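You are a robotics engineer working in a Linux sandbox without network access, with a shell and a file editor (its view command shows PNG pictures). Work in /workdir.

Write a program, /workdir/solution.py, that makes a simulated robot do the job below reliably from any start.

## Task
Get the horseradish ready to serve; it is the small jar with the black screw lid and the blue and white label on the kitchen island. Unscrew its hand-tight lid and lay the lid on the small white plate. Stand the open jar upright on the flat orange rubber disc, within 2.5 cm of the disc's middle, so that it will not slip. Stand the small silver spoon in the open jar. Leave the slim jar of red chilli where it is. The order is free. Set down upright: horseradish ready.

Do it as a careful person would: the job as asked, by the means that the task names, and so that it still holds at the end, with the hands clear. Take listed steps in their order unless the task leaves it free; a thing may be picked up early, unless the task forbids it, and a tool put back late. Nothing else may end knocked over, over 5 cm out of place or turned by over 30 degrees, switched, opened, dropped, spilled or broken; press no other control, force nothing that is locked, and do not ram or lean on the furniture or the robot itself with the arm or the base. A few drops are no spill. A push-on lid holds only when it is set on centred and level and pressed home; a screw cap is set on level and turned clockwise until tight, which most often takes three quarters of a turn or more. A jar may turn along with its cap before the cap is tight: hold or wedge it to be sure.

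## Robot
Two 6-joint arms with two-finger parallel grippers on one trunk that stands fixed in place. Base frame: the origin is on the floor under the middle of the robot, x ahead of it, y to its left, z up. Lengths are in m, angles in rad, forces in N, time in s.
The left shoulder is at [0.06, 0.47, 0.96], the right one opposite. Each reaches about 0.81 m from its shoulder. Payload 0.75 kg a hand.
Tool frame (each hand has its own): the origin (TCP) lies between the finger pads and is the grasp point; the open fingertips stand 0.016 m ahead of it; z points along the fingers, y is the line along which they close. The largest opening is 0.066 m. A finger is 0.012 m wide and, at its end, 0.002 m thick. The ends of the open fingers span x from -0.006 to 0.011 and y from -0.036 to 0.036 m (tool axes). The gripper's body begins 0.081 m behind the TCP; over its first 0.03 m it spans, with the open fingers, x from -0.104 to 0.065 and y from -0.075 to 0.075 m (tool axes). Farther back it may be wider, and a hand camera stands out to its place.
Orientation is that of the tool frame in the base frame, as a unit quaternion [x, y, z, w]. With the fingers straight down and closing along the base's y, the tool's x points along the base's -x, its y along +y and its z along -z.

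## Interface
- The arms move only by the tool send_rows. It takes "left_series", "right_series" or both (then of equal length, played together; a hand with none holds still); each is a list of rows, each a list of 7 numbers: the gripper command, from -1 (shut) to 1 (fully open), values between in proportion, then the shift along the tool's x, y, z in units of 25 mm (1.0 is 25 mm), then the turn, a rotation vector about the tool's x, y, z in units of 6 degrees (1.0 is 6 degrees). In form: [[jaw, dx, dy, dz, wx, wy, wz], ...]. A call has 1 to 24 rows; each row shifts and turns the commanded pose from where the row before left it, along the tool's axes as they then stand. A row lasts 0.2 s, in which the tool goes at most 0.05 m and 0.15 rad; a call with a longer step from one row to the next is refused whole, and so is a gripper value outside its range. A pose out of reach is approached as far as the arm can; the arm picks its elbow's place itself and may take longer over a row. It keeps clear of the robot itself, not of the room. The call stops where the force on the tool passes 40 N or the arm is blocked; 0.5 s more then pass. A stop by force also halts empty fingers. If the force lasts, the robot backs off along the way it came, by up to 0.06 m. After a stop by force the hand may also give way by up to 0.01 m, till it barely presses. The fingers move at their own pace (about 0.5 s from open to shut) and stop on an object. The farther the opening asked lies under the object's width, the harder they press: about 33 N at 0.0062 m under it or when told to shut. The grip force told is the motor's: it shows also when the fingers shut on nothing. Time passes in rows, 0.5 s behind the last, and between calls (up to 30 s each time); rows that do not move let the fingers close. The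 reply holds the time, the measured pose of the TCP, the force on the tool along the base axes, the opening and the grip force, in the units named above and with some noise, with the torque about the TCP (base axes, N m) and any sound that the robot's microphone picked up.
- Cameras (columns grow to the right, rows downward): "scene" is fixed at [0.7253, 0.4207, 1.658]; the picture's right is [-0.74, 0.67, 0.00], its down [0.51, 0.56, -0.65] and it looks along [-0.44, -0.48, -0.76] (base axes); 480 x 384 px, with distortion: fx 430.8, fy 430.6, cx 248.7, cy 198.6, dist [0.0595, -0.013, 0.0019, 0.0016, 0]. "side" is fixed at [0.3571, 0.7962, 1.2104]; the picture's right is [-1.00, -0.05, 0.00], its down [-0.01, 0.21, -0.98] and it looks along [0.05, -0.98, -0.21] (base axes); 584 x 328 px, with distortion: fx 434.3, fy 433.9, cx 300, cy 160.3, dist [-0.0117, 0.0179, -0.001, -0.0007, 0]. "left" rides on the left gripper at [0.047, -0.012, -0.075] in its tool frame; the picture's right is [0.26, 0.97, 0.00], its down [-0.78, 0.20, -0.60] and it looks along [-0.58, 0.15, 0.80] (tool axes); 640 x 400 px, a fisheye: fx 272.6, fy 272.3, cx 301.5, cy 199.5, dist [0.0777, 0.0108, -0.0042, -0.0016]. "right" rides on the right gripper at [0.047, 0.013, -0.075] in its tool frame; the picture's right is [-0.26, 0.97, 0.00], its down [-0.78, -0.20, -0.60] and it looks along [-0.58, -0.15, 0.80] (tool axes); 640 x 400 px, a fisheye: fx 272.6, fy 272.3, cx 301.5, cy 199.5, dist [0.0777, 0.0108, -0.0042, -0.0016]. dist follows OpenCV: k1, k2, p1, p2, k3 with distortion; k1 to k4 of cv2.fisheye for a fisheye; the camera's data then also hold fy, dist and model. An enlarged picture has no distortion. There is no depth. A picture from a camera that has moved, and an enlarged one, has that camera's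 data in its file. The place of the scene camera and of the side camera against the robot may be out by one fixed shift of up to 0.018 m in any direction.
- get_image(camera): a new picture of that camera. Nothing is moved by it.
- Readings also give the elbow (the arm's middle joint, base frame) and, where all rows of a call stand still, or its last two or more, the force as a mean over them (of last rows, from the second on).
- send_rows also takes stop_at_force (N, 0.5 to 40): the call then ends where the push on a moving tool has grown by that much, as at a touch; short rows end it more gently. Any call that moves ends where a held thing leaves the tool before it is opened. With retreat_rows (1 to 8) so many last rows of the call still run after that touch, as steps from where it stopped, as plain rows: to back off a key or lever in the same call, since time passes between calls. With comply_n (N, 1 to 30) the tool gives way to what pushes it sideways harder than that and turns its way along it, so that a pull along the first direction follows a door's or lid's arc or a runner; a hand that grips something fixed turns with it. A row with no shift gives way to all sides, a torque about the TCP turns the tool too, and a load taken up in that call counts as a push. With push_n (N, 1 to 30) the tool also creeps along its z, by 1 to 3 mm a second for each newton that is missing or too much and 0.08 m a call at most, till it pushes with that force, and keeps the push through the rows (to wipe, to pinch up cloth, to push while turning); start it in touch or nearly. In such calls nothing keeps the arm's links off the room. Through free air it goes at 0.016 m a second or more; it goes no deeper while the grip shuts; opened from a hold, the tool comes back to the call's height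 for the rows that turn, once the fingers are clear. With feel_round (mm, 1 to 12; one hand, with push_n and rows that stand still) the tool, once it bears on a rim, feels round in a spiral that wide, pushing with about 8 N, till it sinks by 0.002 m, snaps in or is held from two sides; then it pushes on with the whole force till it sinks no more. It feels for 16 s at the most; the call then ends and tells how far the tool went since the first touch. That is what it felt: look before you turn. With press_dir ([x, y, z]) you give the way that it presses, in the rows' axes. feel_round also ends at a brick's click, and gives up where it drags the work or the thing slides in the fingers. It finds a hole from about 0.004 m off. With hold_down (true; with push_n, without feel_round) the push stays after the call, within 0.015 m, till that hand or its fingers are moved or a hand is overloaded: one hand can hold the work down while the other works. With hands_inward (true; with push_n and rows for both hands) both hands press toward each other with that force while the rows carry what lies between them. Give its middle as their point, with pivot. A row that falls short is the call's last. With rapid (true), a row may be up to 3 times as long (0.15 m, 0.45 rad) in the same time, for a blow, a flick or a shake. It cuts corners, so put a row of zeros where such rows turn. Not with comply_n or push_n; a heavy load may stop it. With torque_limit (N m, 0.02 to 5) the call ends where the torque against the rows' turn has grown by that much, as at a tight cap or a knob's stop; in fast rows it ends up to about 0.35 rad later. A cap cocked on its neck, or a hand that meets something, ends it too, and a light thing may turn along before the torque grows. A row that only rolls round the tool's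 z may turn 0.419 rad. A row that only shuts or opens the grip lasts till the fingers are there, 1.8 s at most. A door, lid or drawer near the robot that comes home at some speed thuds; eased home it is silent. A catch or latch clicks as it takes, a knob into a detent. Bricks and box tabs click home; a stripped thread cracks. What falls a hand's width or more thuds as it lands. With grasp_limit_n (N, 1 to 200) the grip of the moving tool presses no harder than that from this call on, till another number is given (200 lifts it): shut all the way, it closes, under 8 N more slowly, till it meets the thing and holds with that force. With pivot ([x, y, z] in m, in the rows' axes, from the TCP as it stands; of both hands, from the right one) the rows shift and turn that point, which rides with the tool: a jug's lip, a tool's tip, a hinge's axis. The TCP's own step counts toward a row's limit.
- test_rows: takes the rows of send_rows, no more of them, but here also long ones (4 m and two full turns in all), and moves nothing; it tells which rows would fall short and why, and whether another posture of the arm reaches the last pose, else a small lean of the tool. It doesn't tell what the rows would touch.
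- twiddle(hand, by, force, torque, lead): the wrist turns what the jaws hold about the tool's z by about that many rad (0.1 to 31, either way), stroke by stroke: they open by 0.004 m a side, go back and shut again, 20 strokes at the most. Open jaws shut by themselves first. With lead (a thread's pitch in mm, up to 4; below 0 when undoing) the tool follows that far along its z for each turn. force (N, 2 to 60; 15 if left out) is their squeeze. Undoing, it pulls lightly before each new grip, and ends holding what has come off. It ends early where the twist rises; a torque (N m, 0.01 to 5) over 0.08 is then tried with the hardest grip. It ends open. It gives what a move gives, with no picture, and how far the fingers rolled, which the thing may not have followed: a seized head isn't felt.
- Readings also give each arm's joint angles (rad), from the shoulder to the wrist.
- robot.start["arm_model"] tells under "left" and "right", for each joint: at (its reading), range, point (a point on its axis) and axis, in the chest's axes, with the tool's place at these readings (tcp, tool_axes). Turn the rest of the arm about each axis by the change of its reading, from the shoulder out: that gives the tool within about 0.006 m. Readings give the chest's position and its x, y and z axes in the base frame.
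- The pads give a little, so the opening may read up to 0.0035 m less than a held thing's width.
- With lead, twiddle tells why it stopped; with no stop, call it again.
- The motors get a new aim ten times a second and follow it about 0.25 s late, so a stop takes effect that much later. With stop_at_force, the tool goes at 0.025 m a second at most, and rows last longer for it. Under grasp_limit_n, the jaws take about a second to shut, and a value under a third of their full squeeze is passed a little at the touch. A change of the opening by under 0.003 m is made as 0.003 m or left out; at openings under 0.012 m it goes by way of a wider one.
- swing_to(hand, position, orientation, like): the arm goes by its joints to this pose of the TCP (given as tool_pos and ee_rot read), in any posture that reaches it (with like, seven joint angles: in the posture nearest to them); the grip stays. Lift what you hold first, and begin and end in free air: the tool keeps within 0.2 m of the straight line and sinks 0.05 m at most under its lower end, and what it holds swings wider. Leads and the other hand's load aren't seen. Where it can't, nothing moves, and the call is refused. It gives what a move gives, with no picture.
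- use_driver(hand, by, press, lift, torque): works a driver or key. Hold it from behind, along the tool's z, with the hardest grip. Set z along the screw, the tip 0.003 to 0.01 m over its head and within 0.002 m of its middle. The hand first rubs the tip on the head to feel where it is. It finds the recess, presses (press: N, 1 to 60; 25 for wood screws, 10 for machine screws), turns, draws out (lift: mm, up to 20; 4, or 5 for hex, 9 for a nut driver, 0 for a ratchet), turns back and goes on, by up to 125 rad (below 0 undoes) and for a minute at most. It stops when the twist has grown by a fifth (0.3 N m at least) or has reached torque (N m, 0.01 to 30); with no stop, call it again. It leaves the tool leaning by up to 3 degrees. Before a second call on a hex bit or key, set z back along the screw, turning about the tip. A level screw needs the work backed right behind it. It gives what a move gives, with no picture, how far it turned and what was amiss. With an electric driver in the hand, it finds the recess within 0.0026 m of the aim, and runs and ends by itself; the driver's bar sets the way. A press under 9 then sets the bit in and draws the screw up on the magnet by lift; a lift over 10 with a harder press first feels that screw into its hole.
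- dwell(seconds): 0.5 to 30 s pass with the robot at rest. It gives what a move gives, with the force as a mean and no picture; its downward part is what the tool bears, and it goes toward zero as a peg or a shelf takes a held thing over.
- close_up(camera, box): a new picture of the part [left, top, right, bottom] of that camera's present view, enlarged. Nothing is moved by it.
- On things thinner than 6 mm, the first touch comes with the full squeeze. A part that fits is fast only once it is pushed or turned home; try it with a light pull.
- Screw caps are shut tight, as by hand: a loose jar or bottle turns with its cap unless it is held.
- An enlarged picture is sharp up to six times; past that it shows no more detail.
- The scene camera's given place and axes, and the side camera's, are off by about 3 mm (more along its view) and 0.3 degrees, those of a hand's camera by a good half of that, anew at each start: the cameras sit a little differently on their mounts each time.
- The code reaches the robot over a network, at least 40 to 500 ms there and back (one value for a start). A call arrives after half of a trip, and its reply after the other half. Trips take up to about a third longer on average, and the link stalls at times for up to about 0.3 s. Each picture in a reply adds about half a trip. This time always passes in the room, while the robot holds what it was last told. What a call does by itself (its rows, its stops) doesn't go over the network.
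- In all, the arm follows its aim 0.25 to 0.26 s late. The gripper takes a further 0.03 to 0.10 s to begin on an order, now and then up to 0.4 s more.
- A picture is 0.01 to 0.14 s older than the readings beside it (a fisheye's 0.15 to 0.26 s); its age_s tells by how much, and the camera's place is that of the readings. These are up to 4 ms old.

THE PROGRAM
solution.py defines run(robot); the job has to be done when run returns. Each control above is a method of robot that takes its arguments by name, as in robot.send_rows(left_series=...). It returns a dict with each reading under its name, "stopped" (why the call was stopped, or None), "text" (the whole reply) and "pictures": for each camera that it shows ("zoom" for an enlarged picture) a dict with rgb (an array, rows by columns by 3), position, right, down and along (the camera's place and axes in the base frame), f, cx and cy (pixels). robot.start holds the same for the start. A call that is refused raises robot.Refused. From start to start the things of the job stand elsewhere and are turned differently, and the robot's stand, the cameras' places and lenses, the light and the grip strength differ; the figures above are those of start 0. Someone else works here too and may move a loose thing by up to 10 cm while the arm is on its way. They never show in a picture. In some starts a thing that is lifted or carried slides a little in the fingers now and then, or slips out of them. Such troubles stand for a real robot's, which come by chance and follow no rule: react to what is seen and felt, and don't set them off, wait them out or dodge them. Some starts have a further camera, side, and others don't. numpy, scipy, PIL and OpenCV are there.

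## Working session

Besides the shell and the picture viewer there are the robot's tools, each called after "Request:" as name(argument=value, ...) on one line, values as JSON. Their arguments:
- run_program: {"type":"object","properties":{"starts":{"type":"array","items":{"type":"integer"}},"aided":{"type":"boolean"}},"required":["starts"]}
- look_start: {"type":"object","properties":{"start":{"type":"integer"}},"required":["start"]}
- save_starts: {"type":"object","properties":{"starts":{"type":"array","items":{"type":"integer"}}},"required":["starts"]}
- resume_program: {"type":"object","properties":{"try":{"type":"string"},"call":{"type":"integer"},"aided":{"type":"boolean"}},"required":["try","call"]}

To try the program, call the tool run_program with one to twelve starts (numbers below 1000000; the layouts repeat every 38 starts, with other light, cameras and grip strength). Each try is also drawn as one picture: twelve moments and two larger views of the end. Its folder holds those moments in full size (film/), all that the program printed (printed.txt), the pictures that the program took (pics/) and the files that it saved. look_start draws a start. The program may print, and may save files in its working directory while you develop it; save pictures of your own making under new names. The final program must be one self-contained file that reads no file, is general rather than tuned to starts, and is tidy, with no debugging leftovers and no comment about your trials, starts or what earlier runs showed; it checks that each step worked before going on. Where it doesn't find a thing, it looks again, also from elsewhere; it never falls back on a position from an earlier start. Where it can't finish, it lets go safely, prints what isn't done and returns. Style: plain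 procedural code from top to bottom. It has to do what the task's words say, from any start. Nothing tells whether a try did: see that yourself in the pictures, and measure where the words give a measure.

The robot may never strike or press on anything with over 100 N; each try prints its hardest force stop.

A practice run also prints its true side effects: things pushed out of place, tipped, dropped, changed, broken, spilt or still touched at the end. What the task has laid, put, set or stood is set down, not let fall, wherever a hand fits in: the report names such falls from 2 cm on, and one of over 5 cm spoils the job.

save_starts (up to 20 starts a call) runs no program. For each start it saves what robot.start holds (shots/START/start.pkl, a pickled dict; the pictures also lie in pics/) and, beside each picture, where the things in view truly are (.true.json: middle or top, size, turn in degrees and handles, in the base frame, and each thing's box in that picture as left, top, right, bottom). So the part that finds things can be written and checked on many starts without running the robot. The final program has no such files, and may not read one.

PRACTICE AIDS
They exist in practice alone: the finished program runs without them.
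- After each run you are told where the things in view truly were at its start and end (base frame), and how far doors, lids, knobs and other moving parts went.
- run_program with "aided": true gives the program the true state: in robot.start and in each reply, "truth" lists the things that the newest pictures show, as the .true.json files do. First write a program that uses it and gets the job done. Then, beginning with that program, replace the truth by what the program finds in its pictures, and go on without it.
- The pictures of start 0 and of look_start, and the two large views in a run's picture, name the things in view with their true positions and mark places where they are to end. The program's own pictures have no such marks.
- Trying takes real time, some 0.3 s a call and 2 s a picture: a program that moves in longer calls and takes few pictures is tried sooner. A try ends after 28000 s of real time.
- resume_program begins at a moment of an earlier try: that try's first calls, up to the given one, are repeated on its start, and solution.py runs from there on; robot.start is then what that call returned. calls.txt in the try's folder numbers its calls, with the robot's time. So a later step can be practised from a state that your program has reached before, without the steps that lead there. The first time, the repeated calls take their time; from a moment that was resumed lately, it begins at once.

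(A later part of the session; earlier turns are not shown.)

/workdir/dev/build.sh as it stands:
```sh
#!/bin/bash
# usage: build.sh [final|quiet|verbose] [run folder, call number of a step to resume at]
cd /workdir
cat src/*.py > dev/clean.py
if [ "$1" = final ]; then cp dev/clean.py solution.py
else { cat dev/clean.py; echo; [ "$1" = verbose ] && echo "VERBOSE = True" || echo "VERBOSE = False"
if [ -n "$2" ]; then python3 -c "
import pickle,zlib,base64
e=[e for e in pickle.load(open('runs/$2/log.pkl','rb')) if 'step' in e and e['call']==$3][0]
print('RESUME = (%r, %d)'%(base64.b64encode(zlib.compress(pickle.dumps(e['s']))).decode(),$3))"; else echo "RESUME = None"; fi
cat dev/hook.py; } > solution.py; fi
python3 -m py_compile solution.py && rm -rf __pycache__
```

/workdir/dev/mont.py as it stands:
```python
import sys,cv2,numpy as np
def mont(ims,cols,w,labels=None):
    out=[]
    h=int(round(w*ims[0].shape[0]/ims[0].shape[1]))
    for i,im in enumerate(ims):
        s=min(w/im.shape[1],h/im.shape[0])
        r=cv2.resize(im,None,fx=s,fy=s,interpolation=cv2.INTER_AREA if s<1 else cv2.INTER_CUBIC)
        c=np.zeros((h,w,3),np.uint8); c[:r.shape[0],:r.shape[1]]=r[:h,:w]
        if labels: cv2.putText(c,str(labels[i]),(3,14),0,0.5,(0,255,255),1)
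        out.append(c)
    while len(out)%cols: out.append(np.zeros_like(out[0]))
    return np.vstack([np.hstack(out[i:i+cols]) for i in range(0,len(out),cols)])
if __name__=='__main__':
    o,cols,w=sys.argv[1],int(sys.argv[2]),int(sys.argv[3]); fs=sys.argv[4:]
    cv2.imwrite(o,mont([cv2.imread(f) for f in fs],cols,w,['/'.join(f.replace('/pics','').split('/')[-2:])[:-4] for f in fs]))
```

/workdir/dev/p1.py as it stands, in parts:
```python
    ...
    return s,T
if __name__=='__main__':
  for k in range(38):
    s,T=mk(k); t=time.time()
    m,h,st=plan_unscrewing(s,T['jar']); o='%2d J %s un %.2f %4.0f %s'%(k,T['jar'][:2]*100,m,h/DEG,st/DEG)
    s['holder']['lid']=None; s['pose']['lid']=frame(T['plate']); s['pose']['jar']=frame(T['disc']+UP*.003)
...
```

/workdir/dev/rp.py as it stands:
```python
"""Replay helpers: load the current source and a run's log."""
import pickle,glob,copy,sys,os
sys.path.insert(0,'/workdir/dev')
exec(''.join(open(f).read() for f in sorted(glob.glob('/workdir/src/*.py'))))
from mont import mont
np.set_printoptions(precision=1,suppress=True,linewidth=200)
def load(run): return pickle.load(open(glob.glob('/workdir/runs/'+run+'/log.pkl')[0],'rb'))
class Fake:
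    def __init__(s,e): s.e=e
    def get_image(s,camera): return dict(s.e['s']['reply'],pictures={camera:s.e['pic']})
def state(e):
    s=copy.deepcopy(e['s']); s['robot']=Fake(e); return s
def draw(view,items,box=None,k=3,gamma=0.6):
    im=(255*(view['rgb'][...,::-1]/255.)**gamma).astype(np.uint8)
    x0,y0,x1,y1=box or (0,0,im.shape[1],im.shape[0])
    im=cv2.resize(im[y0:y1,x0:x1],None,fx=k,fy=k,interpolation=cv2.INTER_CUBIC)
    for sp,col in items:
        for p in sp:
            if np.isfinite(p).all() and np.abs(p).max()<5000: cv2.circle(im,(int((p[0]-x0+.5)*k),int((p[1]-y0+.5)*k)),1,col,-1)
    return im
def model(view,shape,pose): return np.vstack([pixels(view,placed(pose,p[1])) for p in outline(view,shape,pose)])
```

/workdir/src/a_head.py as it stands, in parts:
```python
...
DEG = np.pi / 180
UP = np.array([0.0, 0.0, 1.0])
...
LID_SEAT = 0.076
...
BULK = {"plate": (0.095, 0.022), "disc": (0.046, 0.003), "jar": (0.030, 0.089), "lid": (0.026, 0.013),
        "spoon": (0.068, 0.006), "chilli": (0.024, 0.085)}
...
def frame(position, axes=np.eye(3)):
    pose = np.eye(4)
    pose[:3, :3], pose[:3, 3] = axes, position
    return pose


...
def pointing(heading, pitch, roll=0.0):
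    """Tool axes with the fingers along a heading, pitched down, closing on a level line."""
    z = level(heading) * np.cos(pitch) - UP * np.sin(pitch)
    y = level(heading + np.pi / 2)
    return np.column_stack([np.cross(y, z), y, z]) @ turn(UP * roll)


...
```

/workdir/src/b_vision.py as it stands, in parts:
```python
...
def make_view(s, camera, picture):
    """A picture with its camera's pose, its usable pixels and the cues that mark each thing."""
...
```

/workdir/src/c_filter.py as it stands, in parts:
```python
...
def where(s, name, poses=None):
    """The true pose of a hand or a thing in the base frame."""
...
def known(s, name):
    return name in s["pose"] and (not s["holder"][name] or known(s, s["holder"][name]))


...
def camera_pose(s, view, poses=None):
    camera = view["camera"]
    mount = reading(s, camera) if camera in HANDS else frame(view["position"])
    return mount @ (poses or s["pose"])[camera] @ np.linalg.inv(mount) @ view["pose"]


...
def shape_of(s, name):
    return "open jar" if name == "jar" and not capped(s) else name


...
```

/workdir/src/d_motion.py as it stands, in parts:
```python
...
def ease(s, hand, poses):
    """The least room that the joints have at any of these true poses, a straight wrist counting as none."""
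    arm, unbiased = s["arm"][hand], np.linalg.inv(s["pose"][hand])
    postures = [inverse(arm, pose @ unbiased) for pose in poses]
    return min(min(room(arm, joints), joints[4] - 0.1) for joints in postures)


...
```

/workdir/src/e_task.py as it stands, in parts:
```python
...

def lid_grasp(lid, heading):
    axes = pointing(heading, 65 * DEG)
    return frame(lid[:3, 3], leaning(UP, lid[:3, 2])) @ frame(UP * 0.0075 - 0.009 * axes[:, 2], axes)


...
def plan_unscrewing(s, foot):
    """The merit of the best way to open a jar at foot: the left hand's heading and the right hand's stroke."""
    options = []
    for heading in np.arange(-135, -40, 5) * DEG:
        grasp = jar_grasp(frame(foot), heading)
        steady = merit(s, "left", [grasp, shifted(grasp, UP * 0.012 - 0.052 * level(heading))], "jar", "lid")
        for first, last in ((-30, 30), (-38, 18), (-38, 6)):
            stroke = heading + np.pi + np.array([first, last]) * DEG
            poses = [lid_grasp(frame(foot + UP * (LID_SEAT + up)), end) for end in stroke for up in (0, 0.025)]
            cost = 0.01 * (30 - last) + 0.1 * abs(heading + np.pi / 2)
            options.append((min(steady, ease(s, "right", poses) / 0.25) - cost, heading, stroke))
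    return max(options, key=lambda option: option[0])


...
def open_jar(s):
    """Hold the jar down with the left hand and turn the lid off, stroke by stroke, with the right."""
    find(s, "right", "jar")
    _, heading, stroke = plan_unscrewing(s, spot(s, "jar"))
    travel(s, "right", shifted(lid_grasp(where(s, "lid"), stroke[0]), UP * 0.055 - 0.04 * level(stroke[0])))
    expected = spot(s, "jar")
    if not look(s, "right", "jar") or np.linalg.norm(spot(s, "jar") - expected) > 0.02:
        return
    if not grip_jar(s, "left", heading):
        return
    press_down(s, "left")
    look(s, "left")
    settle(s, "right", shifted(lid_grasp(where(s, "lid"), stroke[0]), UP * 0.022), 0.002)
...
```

```bash
cd /workdir && python3 - <<'E'
p='src/e_task.py'; t=open(p).read()
t=t.replace('''def lid_grasp(lid, heading):
    axes = pointing(heading, 65 * DEG)''','''def lid_grasp(lid, heading, pitch):
    axes = pointing(heading, pitch)''')
t=t.replace('''        for first, last in ((-30, 30), (-38, 18), (-38, 6)):
            stroke = heading + np.pi + np.array([first, last]) * DEG
            poses = [lid_grasp(frame(foot + UP * (LID_SEAT + up)), end) for end in stroke for up in (0, 0.025)]
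            cost = 0.01 * (30 - last) + 0.1 * abs(heading + np.pi / 2)
            options.append((min(steady, ease(s, "right", poses) / 0.25) - cost, heading, stroke))''','''        for first, last, pitch in ((-30, 30, 65), (-36, 20, 65), (-32, 24, 57), (-36, 10, 57), (-36, 6, 50)):
            stroke = heading + np.pi + np.array([first, last]) * DEG
            poses = [lid_grasp(frame(foot + UP * (LID_SEAT + up)), end, pitch * DEG) for end in stroke for up in (0, 0.025)]
            cost = 0.008 * (95 - last - pitch) + 0.1 * abs(heading + np.pi / 2)
            options.append((min(steady, ease(s, "right", poses) / 0.25) - cost, heading, stroke, pitch * DEG))''')
t=t.replace("_, heading, stroke = plan_unscrewing","_, heading, stroke, pitch = plan_unscrewing")
t=t.replace('lid_grasp(where(s, "lid"), stroke[0])','lid_grasp(where(s, "lid"), stroke[0], pitch)')
open(p,'w').write(t)
E
sed -i 's/m,h,st=plan_unscrewing/m,h,st,pp=plan_unscrewing/; s/,st\/DEG)$/,np.r_[st,pp]\/DEG)/' dev/p1.py; dev/build.sh verbose && cd dev && python3 p1.py | cut -c1-60 | sort -k3,6 -u
```

```text
 0 J [ 42. -10.] un 1.00  -90 [ 60. 120.  65.] | disc [57.2 
 6 J [ 47. -10.] un 0.98  -90 [ 60. 120.  65.] | disc [48.4 
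 1 J [ 47. -15.] un 0.89  -75 [ 75. 135.  65.] | disc [57.7 
 9 J [ 52. -10.] un 0.44  -80 [ 64. 106.  50.] | disc [63.  
 5 J [42.  0.] un 0.97 -110 [ 40. 100.  65.] | disc [57.4 11
21 J [42. -5.] un 1.00  -90 [ 60. 120.  65.] | disc [52.   7
28 J [47. -5.] un 0.90 -100 [ 44. 100.  65.] | disc [61.4  2
```

Request:
run_program(starts=[0,9,14,5], aided=true)

```text
start 0: the program ran to its end; ended at 293 s after 137 calls; force stops 0; side effects: none; picture: runs/007_start0/film.png
truly, at the start (base frame, m): horseradish jar middle [0.42, -0.1, 0.943], turned -180.0 degrees; rubber jar ring middle [0.572, -0.035, 0.901], turned -29.0 degrees; coffee spoon middle [0.47, 0.19, 0.903], turned -90.0 degrees; mustard jar top [0.42, -0.1, 0.904], turned -180.0 degrees; lid middle [0.42, -0.1, 0.983], turned 180.0 degrees; small plate middle [0.49, -0.24, 0.911], turned -180.0 degrees
truly, at the end (base frame, m): horseradish jar middle [0.573, -0.03, 0.946], turned -160.0 degrees; rubber jar ring middle [0.572, -0.035, 0.901], turned -29.0 degrees; coffee spoon middle [0.576, -0.033, 0.967], turned 116.0 degrees; mustard jar top [0.573, -0.03, 0.907], turned -160.0 degrees; lid middle [0.491, -0.241, 0.911], turned 117.0 degrees; small plate middle [0.49, -0.24, 0.911], turned -180.0 degrees; herb jar middle [0.7, 0.1, 0.942], turned -180.0 degrees
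truly, parts that move: right stool seat slides from 0 (shut) to 140 (open) mm: 135 at the start, 135 to 135 on the way, 135 at the end
 op 10.3 other [397.3 -231.6 1124.4] op 66.1
      #116 left 5 at [568.1 -24.6 1115.0] op 10.3 other [397.3 -231.6 1124.4] op 66.1
   settle left True calls 3 err [-0.7 -0.5 0.1] [0.1 0.6 -0.0]
L38 #117 t254 left  |  | b[1.6 2.3 2.8 -1.0 -0.9 -0.9] |  ERR jar[1.9 -2.0 1.3] t0 spoon[0.8 -1.6 0.8] t89
L39 #118 t254 right  | plate+85 disc+60 ojar+37/31/65 lid+68 spoon+64 chill+71 | b[1.7 2.4 -6.4 -0.0 -1.5 5.8] |  ERR jar[1.9 -1.8 1.4] t0 spoon[0.6 -3.6 1.0] t89
      #119 left 5 at [570.1 -24.1 1107.3] op 10.3 other [397.3 -231.6 1124.6] op 66.1
      #120 left 5 at [569.6 -24.0 1106.8] op 10.3 other [397.3 -231.6 1124.6] op 66.1
      #121 left 5 at [568.2 -24.2 1109.6] op 10.3 other [397.3 -231.6 1124.6] op 66.1
   settle left True calls 3 err [-0.3 -0.4 -0.4] [0.0 0.4 -0.2]
L40 #122 t262 left  | spoon-46 | b[1.7 2.7 2.9 -1.3 -0.8 -0.9] |  ERR jar[1.9 -1.8 1.4] t0 spoon[0.2 -3.5 1.4] t89
      #123 left 5 at [568.8 -23.3 1105.6] op 10.3 other [397.3 -231.6 1124.6] op 66.1
   settle left True calls 1 err [0.3 0.5 0.6] [-0.0 -0.1 0.2]
      #124 left 12 at [569.3 -25.7 1065.1] op 10.3 other [397.3 -231.6 1124.6] op 66.1
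L41 #125 t267 left  | spoon-61 | b[1.7 2.7 2.9 -1.3 -0.8 -0.9] |  ERR jar[1.9 -1.8 1.4] t0 spoon[0.7 -3.8 2.9] t88
L42 #126 t267 right  | plate+87 disc+60 ojar+46/29/62 lid+72 spoon-50 chill-39 | b[1.6 2.5 -6.6 -0.1 -1.5 5.8] |  ERR jar[1.8 -1.8 1.4] t0 spoon[0.7 -3.8 2.9] t89
      #127 left 13 at [570.4 -30.1 1021.6] op 10.3 other [397.2 -231.5 1124.8] op 66.1
L43 #128 t273 left  | plate+66 lid-71 spoon-54 | b[1.5 -0.3 3.6 1.4 0.4 -1.3] |  ERR jar[1.5 -1.8 1.4] t0 spoon[2.4 -3.0 2.8] t88
      #129 left 1 at [573.4 -29.2 1021.5] op 30.0 other [396.9 -231.6 1124.9] op 66.1
      #130 left 10 at [538.2 35.0 1064.4] op 30.0 other [396.9 -231.6 1124.9] op 66.1
      #131 left 1 at [538.4 34.8 1065.5] op 66.1 other [396.9 -231.6 1124.9] op 66.1
L44 #132 t279 left  | plate+94 disc+68 ojar+49/27/65 lid-67 | b[1.3 -2.2 -1.6 1.3 0.1 -1.3] |  ERR jar[1.5 -1.9 1.3] t0
L45 #133 t279 right  | plate+83 disc+66 ojar+50/33/57 lid+68 chill-46 | b[1.9 2.7 -6.9 -0.1 -1.5 5.8] |  ERR jar[1.4 -1.9 1.3] t0
      #135 left 36 at [399.0 232.9 1127.2] op 66.1 other [396.8 -231.8 1125.0] op 66.1
L46 #136 t291 left  | disc+59 ojar-49/45/38 chill+56 | b[0.1 -0.8 -3.2 -0.7 -2.0 -1.6] |  ERR jar[1.1 -1.9 1.3] t0
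L47 #137 t291 scene  | plate+64 disc+72 ojar+76/25/75 lid-47 chill+58 | b[9.9 18.1 -0.1 -0.2 0.0 -0.1] |  ERR jar[1.1 -2.1 1.5] t0
calls 137 real 1206 s cpu 46

start 9: the program ran to its end; ended at 74 s after 29 calls; force stops 0; side effects: none; picture: runs/007_start9/film.png
truly, at the start (base frame, m): horseradish jar middle [0.52, -0.1, 0.943], turned 180.0 degrees; rubber jar ring middle [0.63, 0.008, 0.901], turned 163.0 degrees; coffee spoon middle [0.57, 0.19, 0.903], turned -90.0 degrees; mustard jar top [0.52, -0.1, 0.904], turned 180.0 degrees; lid middle [0.52, -0.1, 0.983], turned 180.0 degrees
truly, at the end (base frame, m): horseradish jar middle [0.52, -0.1, 0.943], turned 180.0 degrees; rubber jar ring middle [0.63, 0.008, 0.901], turned 163.0 degrees; coffee spoon middle [0.57, 0.19, 0.903], turned -90.0 degrees; mustard jar top [0.52, -0.1, 0.904], turned 180.0 degrees; lid middle [0.52, -0.1, 0.983], turned 180.0 degrees; small plate middle [0.59, -0.24, 0.911], turned 180.0 degrees
 9 at [517.6 -99.1 1044.1] op 65.9 other [396.7 234.5 1129.0] op 65.9
L12 #16 t31 right  | disc- jar- lid- lid+60 | b[-6.0 -1.8 -23.1 -6.1 -10.3 4.3] | jar[531.0 -77.0 900.1] ERR jar[10.9 23.0 0.1] t0
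== lay_lid #16
      #17 right 1 at [517.7 -99.2 1042.7] op 65.9 other [396.8 234.5 1129.1] op 65.9
      #18 right 16 at [397.4 -229.0 1124.4] op 65.9 other [396.7 234.5 1129.3] op 65.9
L14 #19 t36 right MISSED ('disc',) | plate- disc- ojar-9/0/25 disc- | b[-6.0 -1.8 -23.1 -6.1 -10.3 4.3] | disc[629.7 5.7 900.1] ERR jar[10.9 23.0 0.1] t0
== stand_jar #19
      #25 left 141 at [387.5 238.0 1286.5] op 65.9 other [398.3 -229.8 1125.3] op 65.9
      #26 left 1 at [387.3 238.1 1286.7] op 65.9 other [398.3 -229.8 1125.3] op 65.9
   set_down -> False
L16 #27 t69 right  | plate- disc- | b[-6.0 -1.8 -23.1 -6.1 -10.3 4.3] | 
      #28 left 16 at [399.3 232.6 1127.4] op 65.9 other [398.2 -229.8 1125.3] op 65.9
L17 #29 t74 left  | disc+96 spoon-54 | b[1.5 -1.4 -2.4 1.3 -0.6 1.8] | 
== stand_spoon #29
== pick_spoon #29
Traceback (most recent call last):
  File "solution.py", line 1155, in run
    o['run'](spy)
    ~~~~~~~~^^^^^
  File "solution.py", line 1071, in run
    stand_spoon(s)
    ~~~~~~~~~~~^^^
  File "solution.py", line 1138, in call
    return o[name](s, *a, **kw)
           ~~~~~~~^^^^^^^^^^^^^
  File "solution.py", line 1015, in stand_spoon
    if not pick_spoon(s):
           ~~~~~~~~~~^^^
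  File "solution.py", line 1138, in call
    return o[name](s, *a, **kw)
           ~~~~~~~^^^^^^^^^^^^^
  File "solution.py", line 994, in pick_spoon
    onward = plan_spoon_way(s, np.linalg.inv(grasp) @ where(s, "spoon"))[0]
             ~~~~~~~~~~~~~~^^^^^^^^^^^^^^^^^^^^^^^^^^^^^^^^^^^^^^^^^^^^^
  File "solution.py", line 1142, in call
    r = o[name](s, *a, **kw)
  File "solution.py", line 982, in plan_spoon_way
    poses = [spoon_in_jar_pose(s, grip, heading, lean, height) for height in (0.006, 0.05, 0.1)]
             ~~~~~~~~~~~~~~~~~^^^^^^^^^^^^^^^^^^^^^^^^^^^^^^^^
  File "solution.py", line 973, in spoon_in_jar_pose
    tip = spot(s, "jar") + UP * height + level(heading) * 0.007 * max(0, 1 - height / 0.086)
          ~~~~^^^^^^^^^^
  File "solution.py", line 434, in spot
    return where(s, name)[:3, 3]
           ~~~~~^^^^^^^^^
  File "solution.py", line 416, in where
    return where(s, holder, poses) @ poses[name] if holder else poses[name]
                                                                ~~~~~^^^^^^
KeyError: 'jar'

calls 29 real 269 s cpu 14

start 14: the program ran to its end; ended at 104 s after 48 calls; force stops 0; side effects: none; picture: runs/007_start14/film.png
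truly, at the start (base frame, m): horseradish jar middle [0.47, -0.15, 0.943], turned 180.0 degrees; rubber jar ring middle [0.619, -0.071, 0.901], turned -35.0 degrees; coffee spoon middle [0.52, 0.14, 0.903], turned -90.0 degrees; mustard jar top [0.47, -0.15, 0.904], turned 180.0 degrees; lid middle [0.47, -0.15, 0.983], turned 180.0 degrees; small plate middle [0.54, -0.29, 0.911], turned 180.0 degrees
truly, at the end (base frame, m): horseradish jar middle [0.47, -0.15, 0.943], turned 180.0 degrees; rubber jar ring middle [0.619, -0.071, 0.901], turned -35.0 degrees; coffee spoon middle [0.52, 0.14, 0.903], turned -90.0 degrees; mustard jar top [0.47, -0.15, 0.904], turned 180.0 degrees; lid middle [0.47, -0.15, 0.983], turned 180.0 degrees; small plate middle [0.54, -0.29, 0.911], turned 180.0 degrees; herb jar middle [0.75, 0.05, 0.942], turned 180.0 degrees
truly, parts that move: right stool seat slides from 0 (shut) to 140 (open) mm: 135 at the start, 135 to 135 on the way, 135 at the end
4.6] op 65.9 other [460.4 -191.7 1047.8] op 65.9
      #34 left 10 at [437.9 -55.1 999.3] op 65.9 other [460.5 -191.8 1047.9] op 65.9
      #35 left 1 at [437.9 -55.4 999.8] op 65.9 other [460.5 -191.8 1047.9] op 65.9
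== lay_lid #35
      #36 right 1 at [460.5 -191.8 1047.9] op 65.9 other [437.8 -55.6 1000.0] op 65.9
      #37 right 11 at [399.8 -232.6 1124.0] op 65.9 other [437.8 -55.7 1000.4] op 65.9
L19 #38 t67 right  | plate+85 disc+78 ojar-19/0/28 | b[-0.7 -2.1 1.5 1.5 1.5 -6.8] | disc[620.9 -68.0 900.3] ERR jar[7.5 -14.0 0.1] t0
== stand_jar #38
      #44 left 127 at [395.8 439.3 1376.8] op 65.9 other [401.4 -230.6 1127.4] op 65.9
      #45 left 1 at [396.2 439.6 1376.5] op 65.9 other [401.4 -230.6 1127.4] op 65.9
   set_down -> False
L21 #46 t98 right  | plate+92 disc+86 | b[-0.9 -2.1 1.4 1.5 1.6 -6.7] | 
      #47 left 22 at [398.9 231.9 1126.3] op 65.9 other [401.5 -230.5 1127.7] op 65.9
L22 #48 t104 left  | disc+90 spoon-50 | b[3.6 -6.5 2.4 -4.9 -1.1 0.2] | 
== stand_spoon #48
== pick_spoon #48
Traceback (most recent call last):
  File "solution.py", line 1155, in run
    o['run'](spy)
    ~~~~~~~~^^^^^
  File "solution.py", line 1071, in run
    stand_spoon(s)
    ~~~~~~~~~~~^^^
  File "solution.py", line 1138, in call
    return o[name](s, *a, **kw)
           ~~~~~~~^^^^^^^^^^^^^
  File "solution.py", line 1015, in stand_spoon
    if not pick_spoon(s):
           ~~~~~~~~~~^^^
  File "solution.py", line 1138, in call
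    return o[name](s, *a, **kw)
           ~~~~~~~^^^^^^^^^^^^^
  File "solution.py", line 994, in pick_spoon
    onward = plan_spoon_way(s, np.linalg.inv(grasp) @ where(s, "spoon"))[0]
             ~~~~~~~~~~~~~~^^^^^^^^^^^^^^^^^^^^^^^^^^^^^^^^^^^^^^^^^^^^^
  File "solution.py", line 1142, in call
    r = o[name](s, *a, **kw)
  File "solution.py", line 982, in plan_spoon_way
    poses = [spoon_in_jar_pose(s, grip, heading, lean, height) for height in (0.006, 0.05, 0.1)]
             ~~~~~~~~~~~~~~~~~^^^^^^^^^^^^^^^^^^^^^^^^^^^^^^^^
  File "solution.py", line 973, in spoon_in_jar_pose
    tip = spot(s, "jar") + UP * height + level(heading) * 0.007 * max(0, 1 - height / 0.086)
          ~~~~^^^^^^^^^^
  File "solution.py", line 434, in spot
    return where(s, name)[:3, 3]
           ~~~~~^^^^^^^^^
  File "solution.py", line 416, in where
    return where(s, holder, poses) @ poses[name] if holder else poses[name]
                                                                ~~~~~^^^^^^
KeyError: 'jar'

calls 48 real 373 s cpu 20

start 5: the program ran to its end; ended at 315 s after 173 calls; force stops 1, the hardest at 40 N; side effects: none; picture: runs/007_start5/film.png
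truly, at the start (base frame, m): horseradish jar middle [0.42, 0.0, 0.943], turned -180.0 degrees; rubber jar ring middle [0.574, 0.114, 0.901], turned -117.0 degrees; coffee spoon middle [0.47, 0.29, 0.903], turned -90.0 degrees; mustard jar top [0.42, 0.0, 0.904], turned -180.0 degrees; lid middle [0.42, 0.0, 0.983], turned 180.0 degrees; small plate middle [0.49, -0.14, 0.911], turned -180.0 degrees; herb jar middle [0.7, 0.2, 0.942], turned -180.0 degrees
truly, at the end (base frame, m): horseradish jar middle [0.572, 0.11, 0.946], turned -169.0 degrees; rubber jar ring middle [0.574, 0.114, 0.901], turned -117.0 degrees; coffee spoon middle [0.573, 0.105, 0.967], turned 104.0 degrees; mustard jar top [0.572, 0.11, 0.907], turned -169.0 degrees; lid middle [0.491, -0.14, 0.911], turned 120.0 degrees; small plate middle [0.49, -0.14, 0.911], turned 180.0 degrees; herb jar middle [0.7, 0.2, 0.942], turned -180.0 degrees
truly, parts that move: right stool seat slides from 0 (shut) to 140 (open) mm: 135 at the start, 135 to 135 on the way, 135 at the end
 the hardest at 40 N
      #155 left 5 at [565.8 122.2 1104.4] op 10.3 other [396.7 -225.9 1122.7] op 65.7
   >> #156 stops so far: 1, the hardest at 40 N
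      #156 left 5 at [565.1 122.8 1096.1] op 10.3 other [396.7 -225.9 1122.8] op 65.7
   >> #157 stops so far: 1, the hardest at 40 N
      #157 left 5 at [564.8 122.9 1106.5] op 10.3 other [396.7 -225.9 1122.8] op 65.7
   >> #158 stops so far: 1, the hardest at 40 N
      #158 left 5 at [565.3 122.6 1097.5] op 10.3 other [396.7 -225.9 1122.8] op 65.7
   >> #159 stops so far: 1, the hardest at 40 N
      #159 left 5 at [566.2 122.5 1101.0] op 10.3 other [396.7 -225.9 1122.8] op 65.7
   settle left True calls 6 err [0.6 -0.1 1.3] [0.1 1.1 0.2]
   >> #160 stops so far: 1, the hardest at 40 N
      #160 left 12 at [566.9 118.1 1056.9] op 10.3 other [396.7 -225.9 1122.8] op 65.7
L49 #161 t294 left  | plate-46 spoon-56 | b[4.7 0.5 0.5 -1.4 -3.5 -1.7] |  ERR jar[-3.4 3.0 -0.6] t4 spoon[-7.1 -11.8 8.0] t89
L50 #162 t294 right  | plate+81 disc-53 ojar-44/0/28 lid-23 spoon-33 chill-50 | b[-1.4 3.4 0.5 -0.9 1.2 3.1] |  ERR jar[-3.4 2.9 -0.6] t4 spoon[-7.1 -11.8 7.9] t89
   >> #163 stops so far: 1, the hardest at 40 N
      #163 left 12 at [568.3 114.2 1021.6] op 10.3 other [396.7 -225.7 1122.9] op 65.7
L51 #164 t298 left  | plate+58 lid- spoon-52 | b[3.7 -5.0 1.1 3.2 -0.7 -3.4] |  ERR jar[-2.0 4.7 0.4] t0 spoon[-3.5 -8.3 7.2] t89
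   >> #165 stops so far: 1, the hardest at 40 N
      #165 left 1 at [572.8 116.7 1020.1] op 30.4 other [396.1 -226.0 1123.0] op 65.7
   >> #166 stops so far: 1, the hardest at 40 N
      #166 left 11 at [530.0 173.9 1065.2] op 30.4 other [396.0 -226.0 1123.0] op 65.7
   >> #167 stops so far: 1, the hardest at 40 N
      #167 left 1 at [530.3 173.9 1065.7] op 66.1 other [396.0 -226.0 1123.0] op 65.7
L52 #168 t304 left  | plate+71 disc+62 ojar-32/41/55 lid- | b[1.0 -13.6 -11.3 2.4 0.9 -3.2] |  ERR jar[-2.7 3.6 0.4] t0
L53 #169 t304 right  | plate+88 disc+57 ojar+48/0/55 lid-27 chill+57 | b[0.0 3.3 -0.3 -0.9 1.2 2.9] |  ERR jar[-2.9 3.8 0.4] t0
   >> #170 stops so far: 1, the hardest at 40 N
   >> #171 stops so far: 1, the hardest at 40 N
      #171 left 32 at [398.7 230.8 1124.3] op 66.1 other [395.4 -227.1 1123.3] op 65.7
L54 #172 t314 left  | disc-46 ojar-33/40/40 chill- | b[1.0 -13.6 -11.3 2.4 0.9 -3.2] |  ERR jar[-2.9 3.8 0.4] t0
L55 #173 t314 scene  | plate-52 disc+66 ojar+52/50/52 lid-42 chill-70 | b[8.7 22.8 5.2 -0.4 0.1 0.2] |  ERR jar[-2.9 3.1 0.6] t0
calls 173 real 1359 s cpu 49
```

View /workdir/runs/007_start0/film.png

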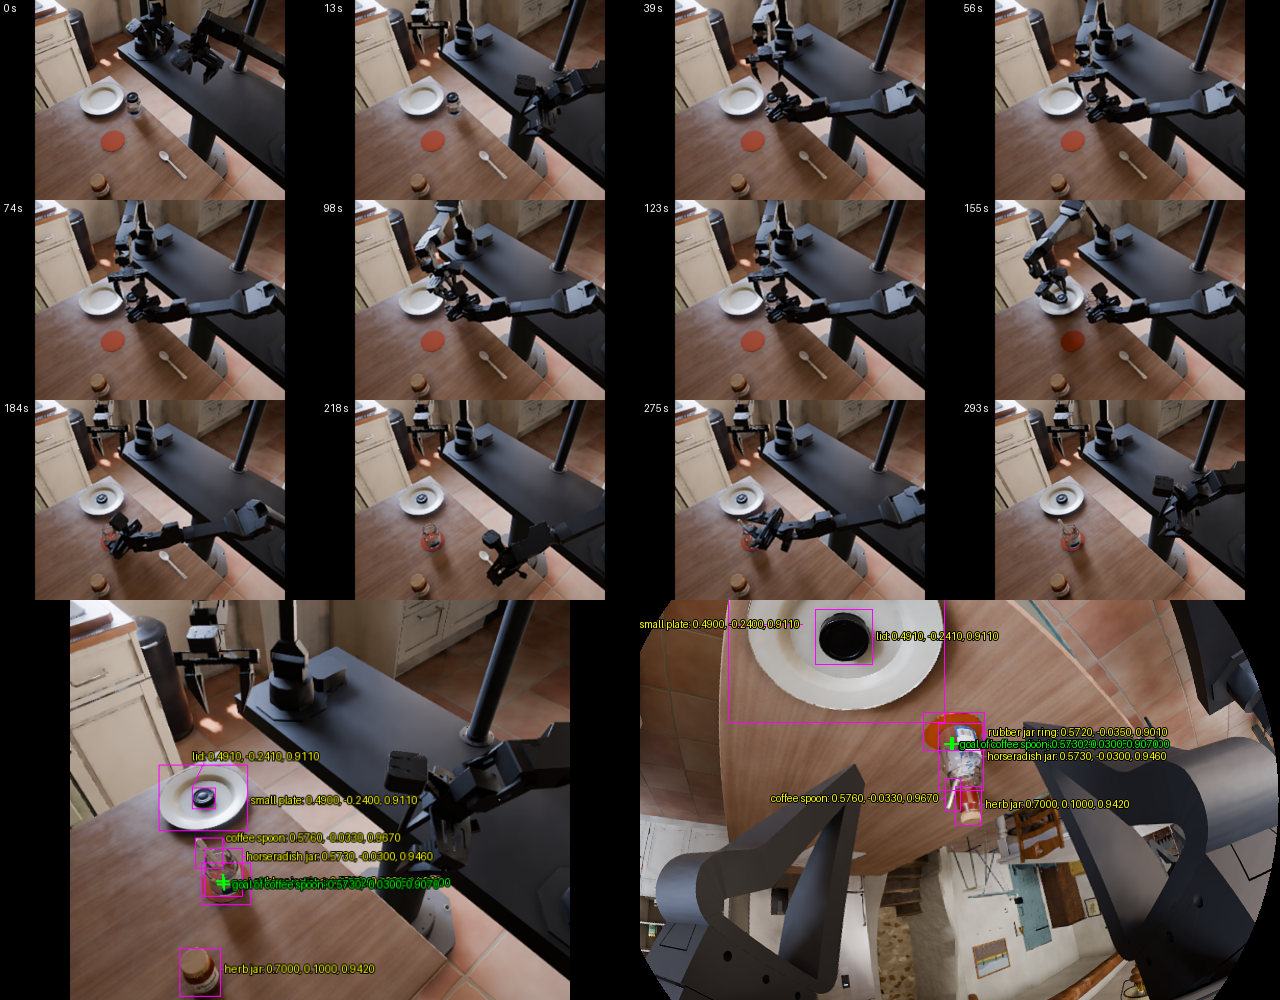

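```bash
cd /workdir; grep -v '^      #' runs/007_start9/printed.txt | head -24 | cut -c1-220; echo; grep -v '^      #' runs/007_start14/printed.txt | head -42 | cut -c1-220
```

```text
L0 #1 t0 scene  | plate+94 disc+94 spoon+67 | b[0.4 0.0 0.8 0.0 0.1 -0.0] | plate[581.2 -238.6 900.0] disc[618.9 10.5 900.0] spoon[558.1 194.1 900.0] ERR spoon[-11.9 4.1 0.0] t0
L1 #4 t8 right MISSED ('jar', 'plate', 'chilli') | plate+84 disc-54 lid-32 lid-50 lid-52 chill- chill- chill- | b[-3.8 2.0 -12.5 -7.1 -5.7 2.3] | plate[590.7 -237.1 899.9]
L2 #6 t14 left MISSED ('disc', 'chilli') | plate-86 disc+92 spoon-54 chill- chill- chill- | b[1.9 -1.1 -1.9 1.0 -0.7 1.4] | disc[630.7 9.2 900.0]
== find right jar #6
L3 #7 t14 right  | plate+92 disc-54 spoon+78 lid+65 | b[-7.0 0.5 -16.3 -6.8 -6.0 4.4] | jar[524.9 -97.6 899.9] ERR jar[4.9 2.4 -0.1] t0
== open_jar #7
== find right jar #7
L5 #8 t14 right  | plate+91 disc+58 jar-44/17 lid+58 spoon+92 | b[-7.4 0.4 -17.3 -7.0 -5.8 4.4] | jar[524.8 -96.9 899.8] ERR jar[4.9 3.1 -0.2] t0
   plan_unscrewing -> ['0.58', np.float64(-75.0), array([ 69., 111.]), np.float64(50.0)]
L6 #10 t21 right  | disc- jar- lid- spoon- lid+75 | b[-10.1 -1.4 -19.2 -6.9 -6.7 4.5] | jar[507.1 -85.0 899.9] ERR jar[-12.9 15.0 -0.1] t0
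== open_jar #10
== find right jar #10
L8 #11 t21 right  | disc- lid+78 spoon- | b[-10.1 -1.5 -19.1 -6.7 -7.2 4.4] | jar[507.3 -84.9 899.9] ERR jar[-12.7 15.2 -0.1] t0
   plan_unscrewing -> ['0.77', np.float64(-85.0), array([ 59., 105.]), np.float64(57.0)]
L9 #13 t26 right  | plate-94 disc-38 jar- lid- spoon- lid+63 | b[-7.5 -2.0 -24.0 -6.0 -9.4 4.1] | jar[542.1 -62.5 899.7] ERR jar[22.2 37.5 -0.3] t0
== open_jar #13
== find right jar #13
L11 #14 t26 right  | disc- jar- lid+60 spoon-20 | b[-7.0 -1.9 -24.5 -6.0 -10.0 4.0] | jar[543.3 -61.2 899.7] ERR jar[23.4 38.9 -0.3] t0
   plan_unscrewing -> ['-0.50', np.float64(-90.0), array([54., 96.]), np.float64(50.0)]
L12 #16 t31 right  | disc- jar- lid- lid+60 | b[-6.0 -1.8 -23.1 -6.1 -10.3 4.3] | jar[531.0 -77.0 900.1] ERR jar[10.9 23.0 0.1] t0
== lay_lid #16
L14 #19 t36 right MISSED ('disc',) | plate- disc- ojar-9/0/25 disc- | b[-6.0 -1.8 -23.1 -6.1 -10.3 4.3] | disc[629.7 5.7 900.1] ERR jar[10.9 23.0 0.1] t0
== stand_jar #19
   set_down -> False

L0 #1 t0 scene  | plate+91 disc+94 spoon+80 | b[0.6 0.5 4.1 -0.1 0.2 -0.0] | plate[543.7 -294.2 900.0] disc[620.8 -74.7 900.0] spoon[520.9 137.5 900.0] ERR spoon[0.9 -2.5 0.0] t0
L1 #3 t6 right MISSED ('jar', 'plate', 'chilli') | plate+76 disc+98 lid+73 chill- chill- chill-46 | b[-0.4 -1.9 -1.8 1.1 2.2 -6.2] | jar[471.0 -148.7 899.9] plate[538.7 -291.4 899.8] ERR jar[1.0 1.3 -0.1] t0
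L2 #5 t12 left MISSED ('disc', 'chilli') | disc+100 spoon-50 chill- chill- chill-54 | b[1.7 0.6 -1.4 -3.2 -0.8 0.4] | disc[618.1 -72.2 900.2] ERR jar[1.7 -0.3 -0.1] t0
== open_jar #5
== find right jar #5
L4 #6 t12 right  | plate+82 disc+96 jar-64/16 lid+72 | b[0.4 -3.4 -2.7 1.1 2.1 -6.1] | jar[471.8 -149.9 899.8] ERR jar[1.8 0.1 -0.2] t0
   plan_unscrewing -> ['0.77', np.float64(-65.0), array([ 79., 135.]), np.float64(65.0)]
L5 #8 t17 right  | disc+94 jar-52/7 lid+67 spoon+67 | b[1.2 -2.0 2.2 0.0 3.1 -6.1] | jar[472.7 -148.5 899.8] ERR jar[2.7 1.5 -0.2] t0
== grip_jar left #8
L6 #10 t23 left  | plate-45 disc+94 jar-64/12 lid+63 | b[3.6 -5.5 4.7 -1.3 -0.9 2.8] | jar[473.8 -147.6 899.9] ERR jar[3.8 2.4 -0.1] t0
   settle left True calls 1 err [-1.1 0.3 1.5] [-0.1 -0.3 0.1]
L7 #12 t27 left MISSED ('jar',) | plate-25 disc+86 jar-59/10 lid-55 lid-53 | b[2.3 -6.3 4.2 -1.3 -0.6 3.4] | jar[473.2 -147.8 899.9] ERR jar[3.2 2.3 -0.1] t0
   close_in -> False
== open_jar #15
== find right jar #15
L9 #16 t33 right  | disc+97 jar-48/9 lid+75 spoon+87 | b[0.6 -2.3 2.7 0.1 3.0 -6.4] | jar[473.0 -147.9 899.9] ERR jar[3.0 2.1 -0.1] t0
   plan_unscrewing -> ['0.89', np.float64(-70.0), array([ 74., 130.]), np.float64(65.0)]
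L10 #18 t35 right  | disc+85 jar-52/9 lid+72 spoon+70 | b[0.9 -1.3 2.3 0.2 2.8 -6.5] | jar[472.2 -148.3 899.9] ERR jar[2.2 1.7 -0.1] t0
== grip_jar left #18
L11 #20 t38 left  | plate-44 disc+80 jar-63/15 lid+71 | b[6.2 -9.7 1.8 -0.4 0.6 3.4] | jar[472.1 -149.2 899.9] ERR jar[2.1 0.9 -0.1] t0
   settle left True calls 1 err [0.1 -1.0 2.8] [-0.3 -0.1 -0.2]
L12 #22 t42 left MISSED ('jar',) | plate-22 disc+91 jar-53/23 lid-42 lid-45 | b[4.8 -10.4 2.3 -0.5 0.5 3.7] | jar[472.2 -149.2 899.9] ERR jar[2.2 0.9 -0.1] t0
   close_in -> False
== open_jar #25
== find right jar #25
L14 #26 t48 right  | disc+94 jar-60/7 lid+70 spoon+64 | b[1.7 -1.5 1.8 0.3 2.8 -6.6] | jar[472.1 -149.3 899.9] ERR jar[2.2 0.8 -0.1] t0
   plan_unscrewing -> ['0.85', np.float64(-70.0), array([ 74., 130.]), np.float64(65.0)]
L15 #28 t51 right  | disc+97 jar-57/7 lid+67 spoon+73 | b[1.8 -1.9 1.9 0.4 2.9 -6.6] | jar[472.4 -149.2 899.9] ERR jar[2.4 0.8 -0.1] t0
== grip_jar left #28
L16 #30 t53 left  | plate-42 disc+92 jar-75/15 lid-45 lid-45 lid+73 | b[4.9 -9.8 2.4 -0.7 0.6 3.5] | jar[477.2 -164.8 900.0] ERR jar[7.2 -14.8 0.0] t0
   settle left True calls 1 err [0.1 -0.1 0.3] [-0.0 0.0 -0.1]
L17 #32 t58 left MISSED ('jar',) | plate-31 disc+100 jar-31/41 lid- lid-36 lid- | b[3.7 -10.3 2.7 -0.6 0.3 3.6] | jar[477.5 -165.0 900.1] ERR jar[7.4 -15.0 0.1] t0
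   close_in -> False
== lay_lid #35
L19 #38 t67 right  | plate+85 disc+78 ojar-19/0/28 | b[-0.7 -2.1 1.5 1.5 1.5 -6.8] | disc[620.9 -68.0 900.3] ERR jar[7.5 -14.0 0.1] t0
== stand_jar #38
   set_down -> False
L21 #46 t98 right  | plate+92 disc+86 | b[-0.9 -2.1 1.4 1.5 1.6 -6.7] | 
L22 #48 t104 left  | disc+90 spoon-50 | b[3.6 -6.5 2.4 -4.9 -1.1 0.2] | 
== stand_spoon #48
== pick_spoon #48
Traceback (most recent call last):
```

```bash
cd /workdir/dev && cat > ov2.py <<'E'
"""ov2.py out cols width run:index[:box] ... overlays the estimates after each look (green) and the matched edges (red ok / blue refused)."""
from rp import *
def overlay(e,box=None,k=1,raw=False):
    s=state(e); v=make_view(s,e['camera'],e['pic']); s['pose']=e['after']; s['holder']=e['holder']; items=[]
    for n in BULK:
        if known(s,n) and not raw:
            P=np.linalg.inv(camera_pose(s,v))@where(s,n)
            if P[2,3]>0.01: items.append((model(v,shape_of(s,n),P),(0,255,0)))
    if not raw: items+=[(f['spots'],(0,0,255) if ok else (255,80,0)) for n,ok,f in e['fits'] if f]
    if isinstance(box,str):
        P=np.linalg.inv(camera_pose(s,v))@where(s,box); sp=model(v,shape_of(s,box),P); c=(sp.min(0)+sp.max(0))/2; h=max(np.ptp(sp,axis=0).max()*0.7,30)
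        H,W=v['usable'].shape; h=int(min(h,H/2)); x=int(np.clip(c[0],h,W-h)); y=int(np.clip(c[1],h,H-h)); box=(x-h,y-h,x+h,y+h); k=k*400/(2*h)
    return draw(v,items,box,k,0.8)
if __name__=='__main__':
    ims=[]; labs=[]; cache={}; w=int(sys.argv[3])
    for a in sys.argv[4:]:
        raw=a.endswith('!'); p=a.rstrip('!').split(':')
        if p[0] not in cache: cache[p[0]]=load(p[0].replace('_','_start'))
        for i in p[1].split(','):
            ims.append(overlay(cache[p[0]][int(i)],p[2] if len(p)>2 else None,w/400 if len(p)>2 else w/640,raw)); labs.append(p[0]+':'+i)
    cv2.imwrite(sys.argv[1],mont(ims,int(sys.argv[2]),w,labs))
E
python3 ov2.py m1.png 3 640 007_9:1,3,6,9,2 007_14:6,7,2,5
```

```text
(no output)
```

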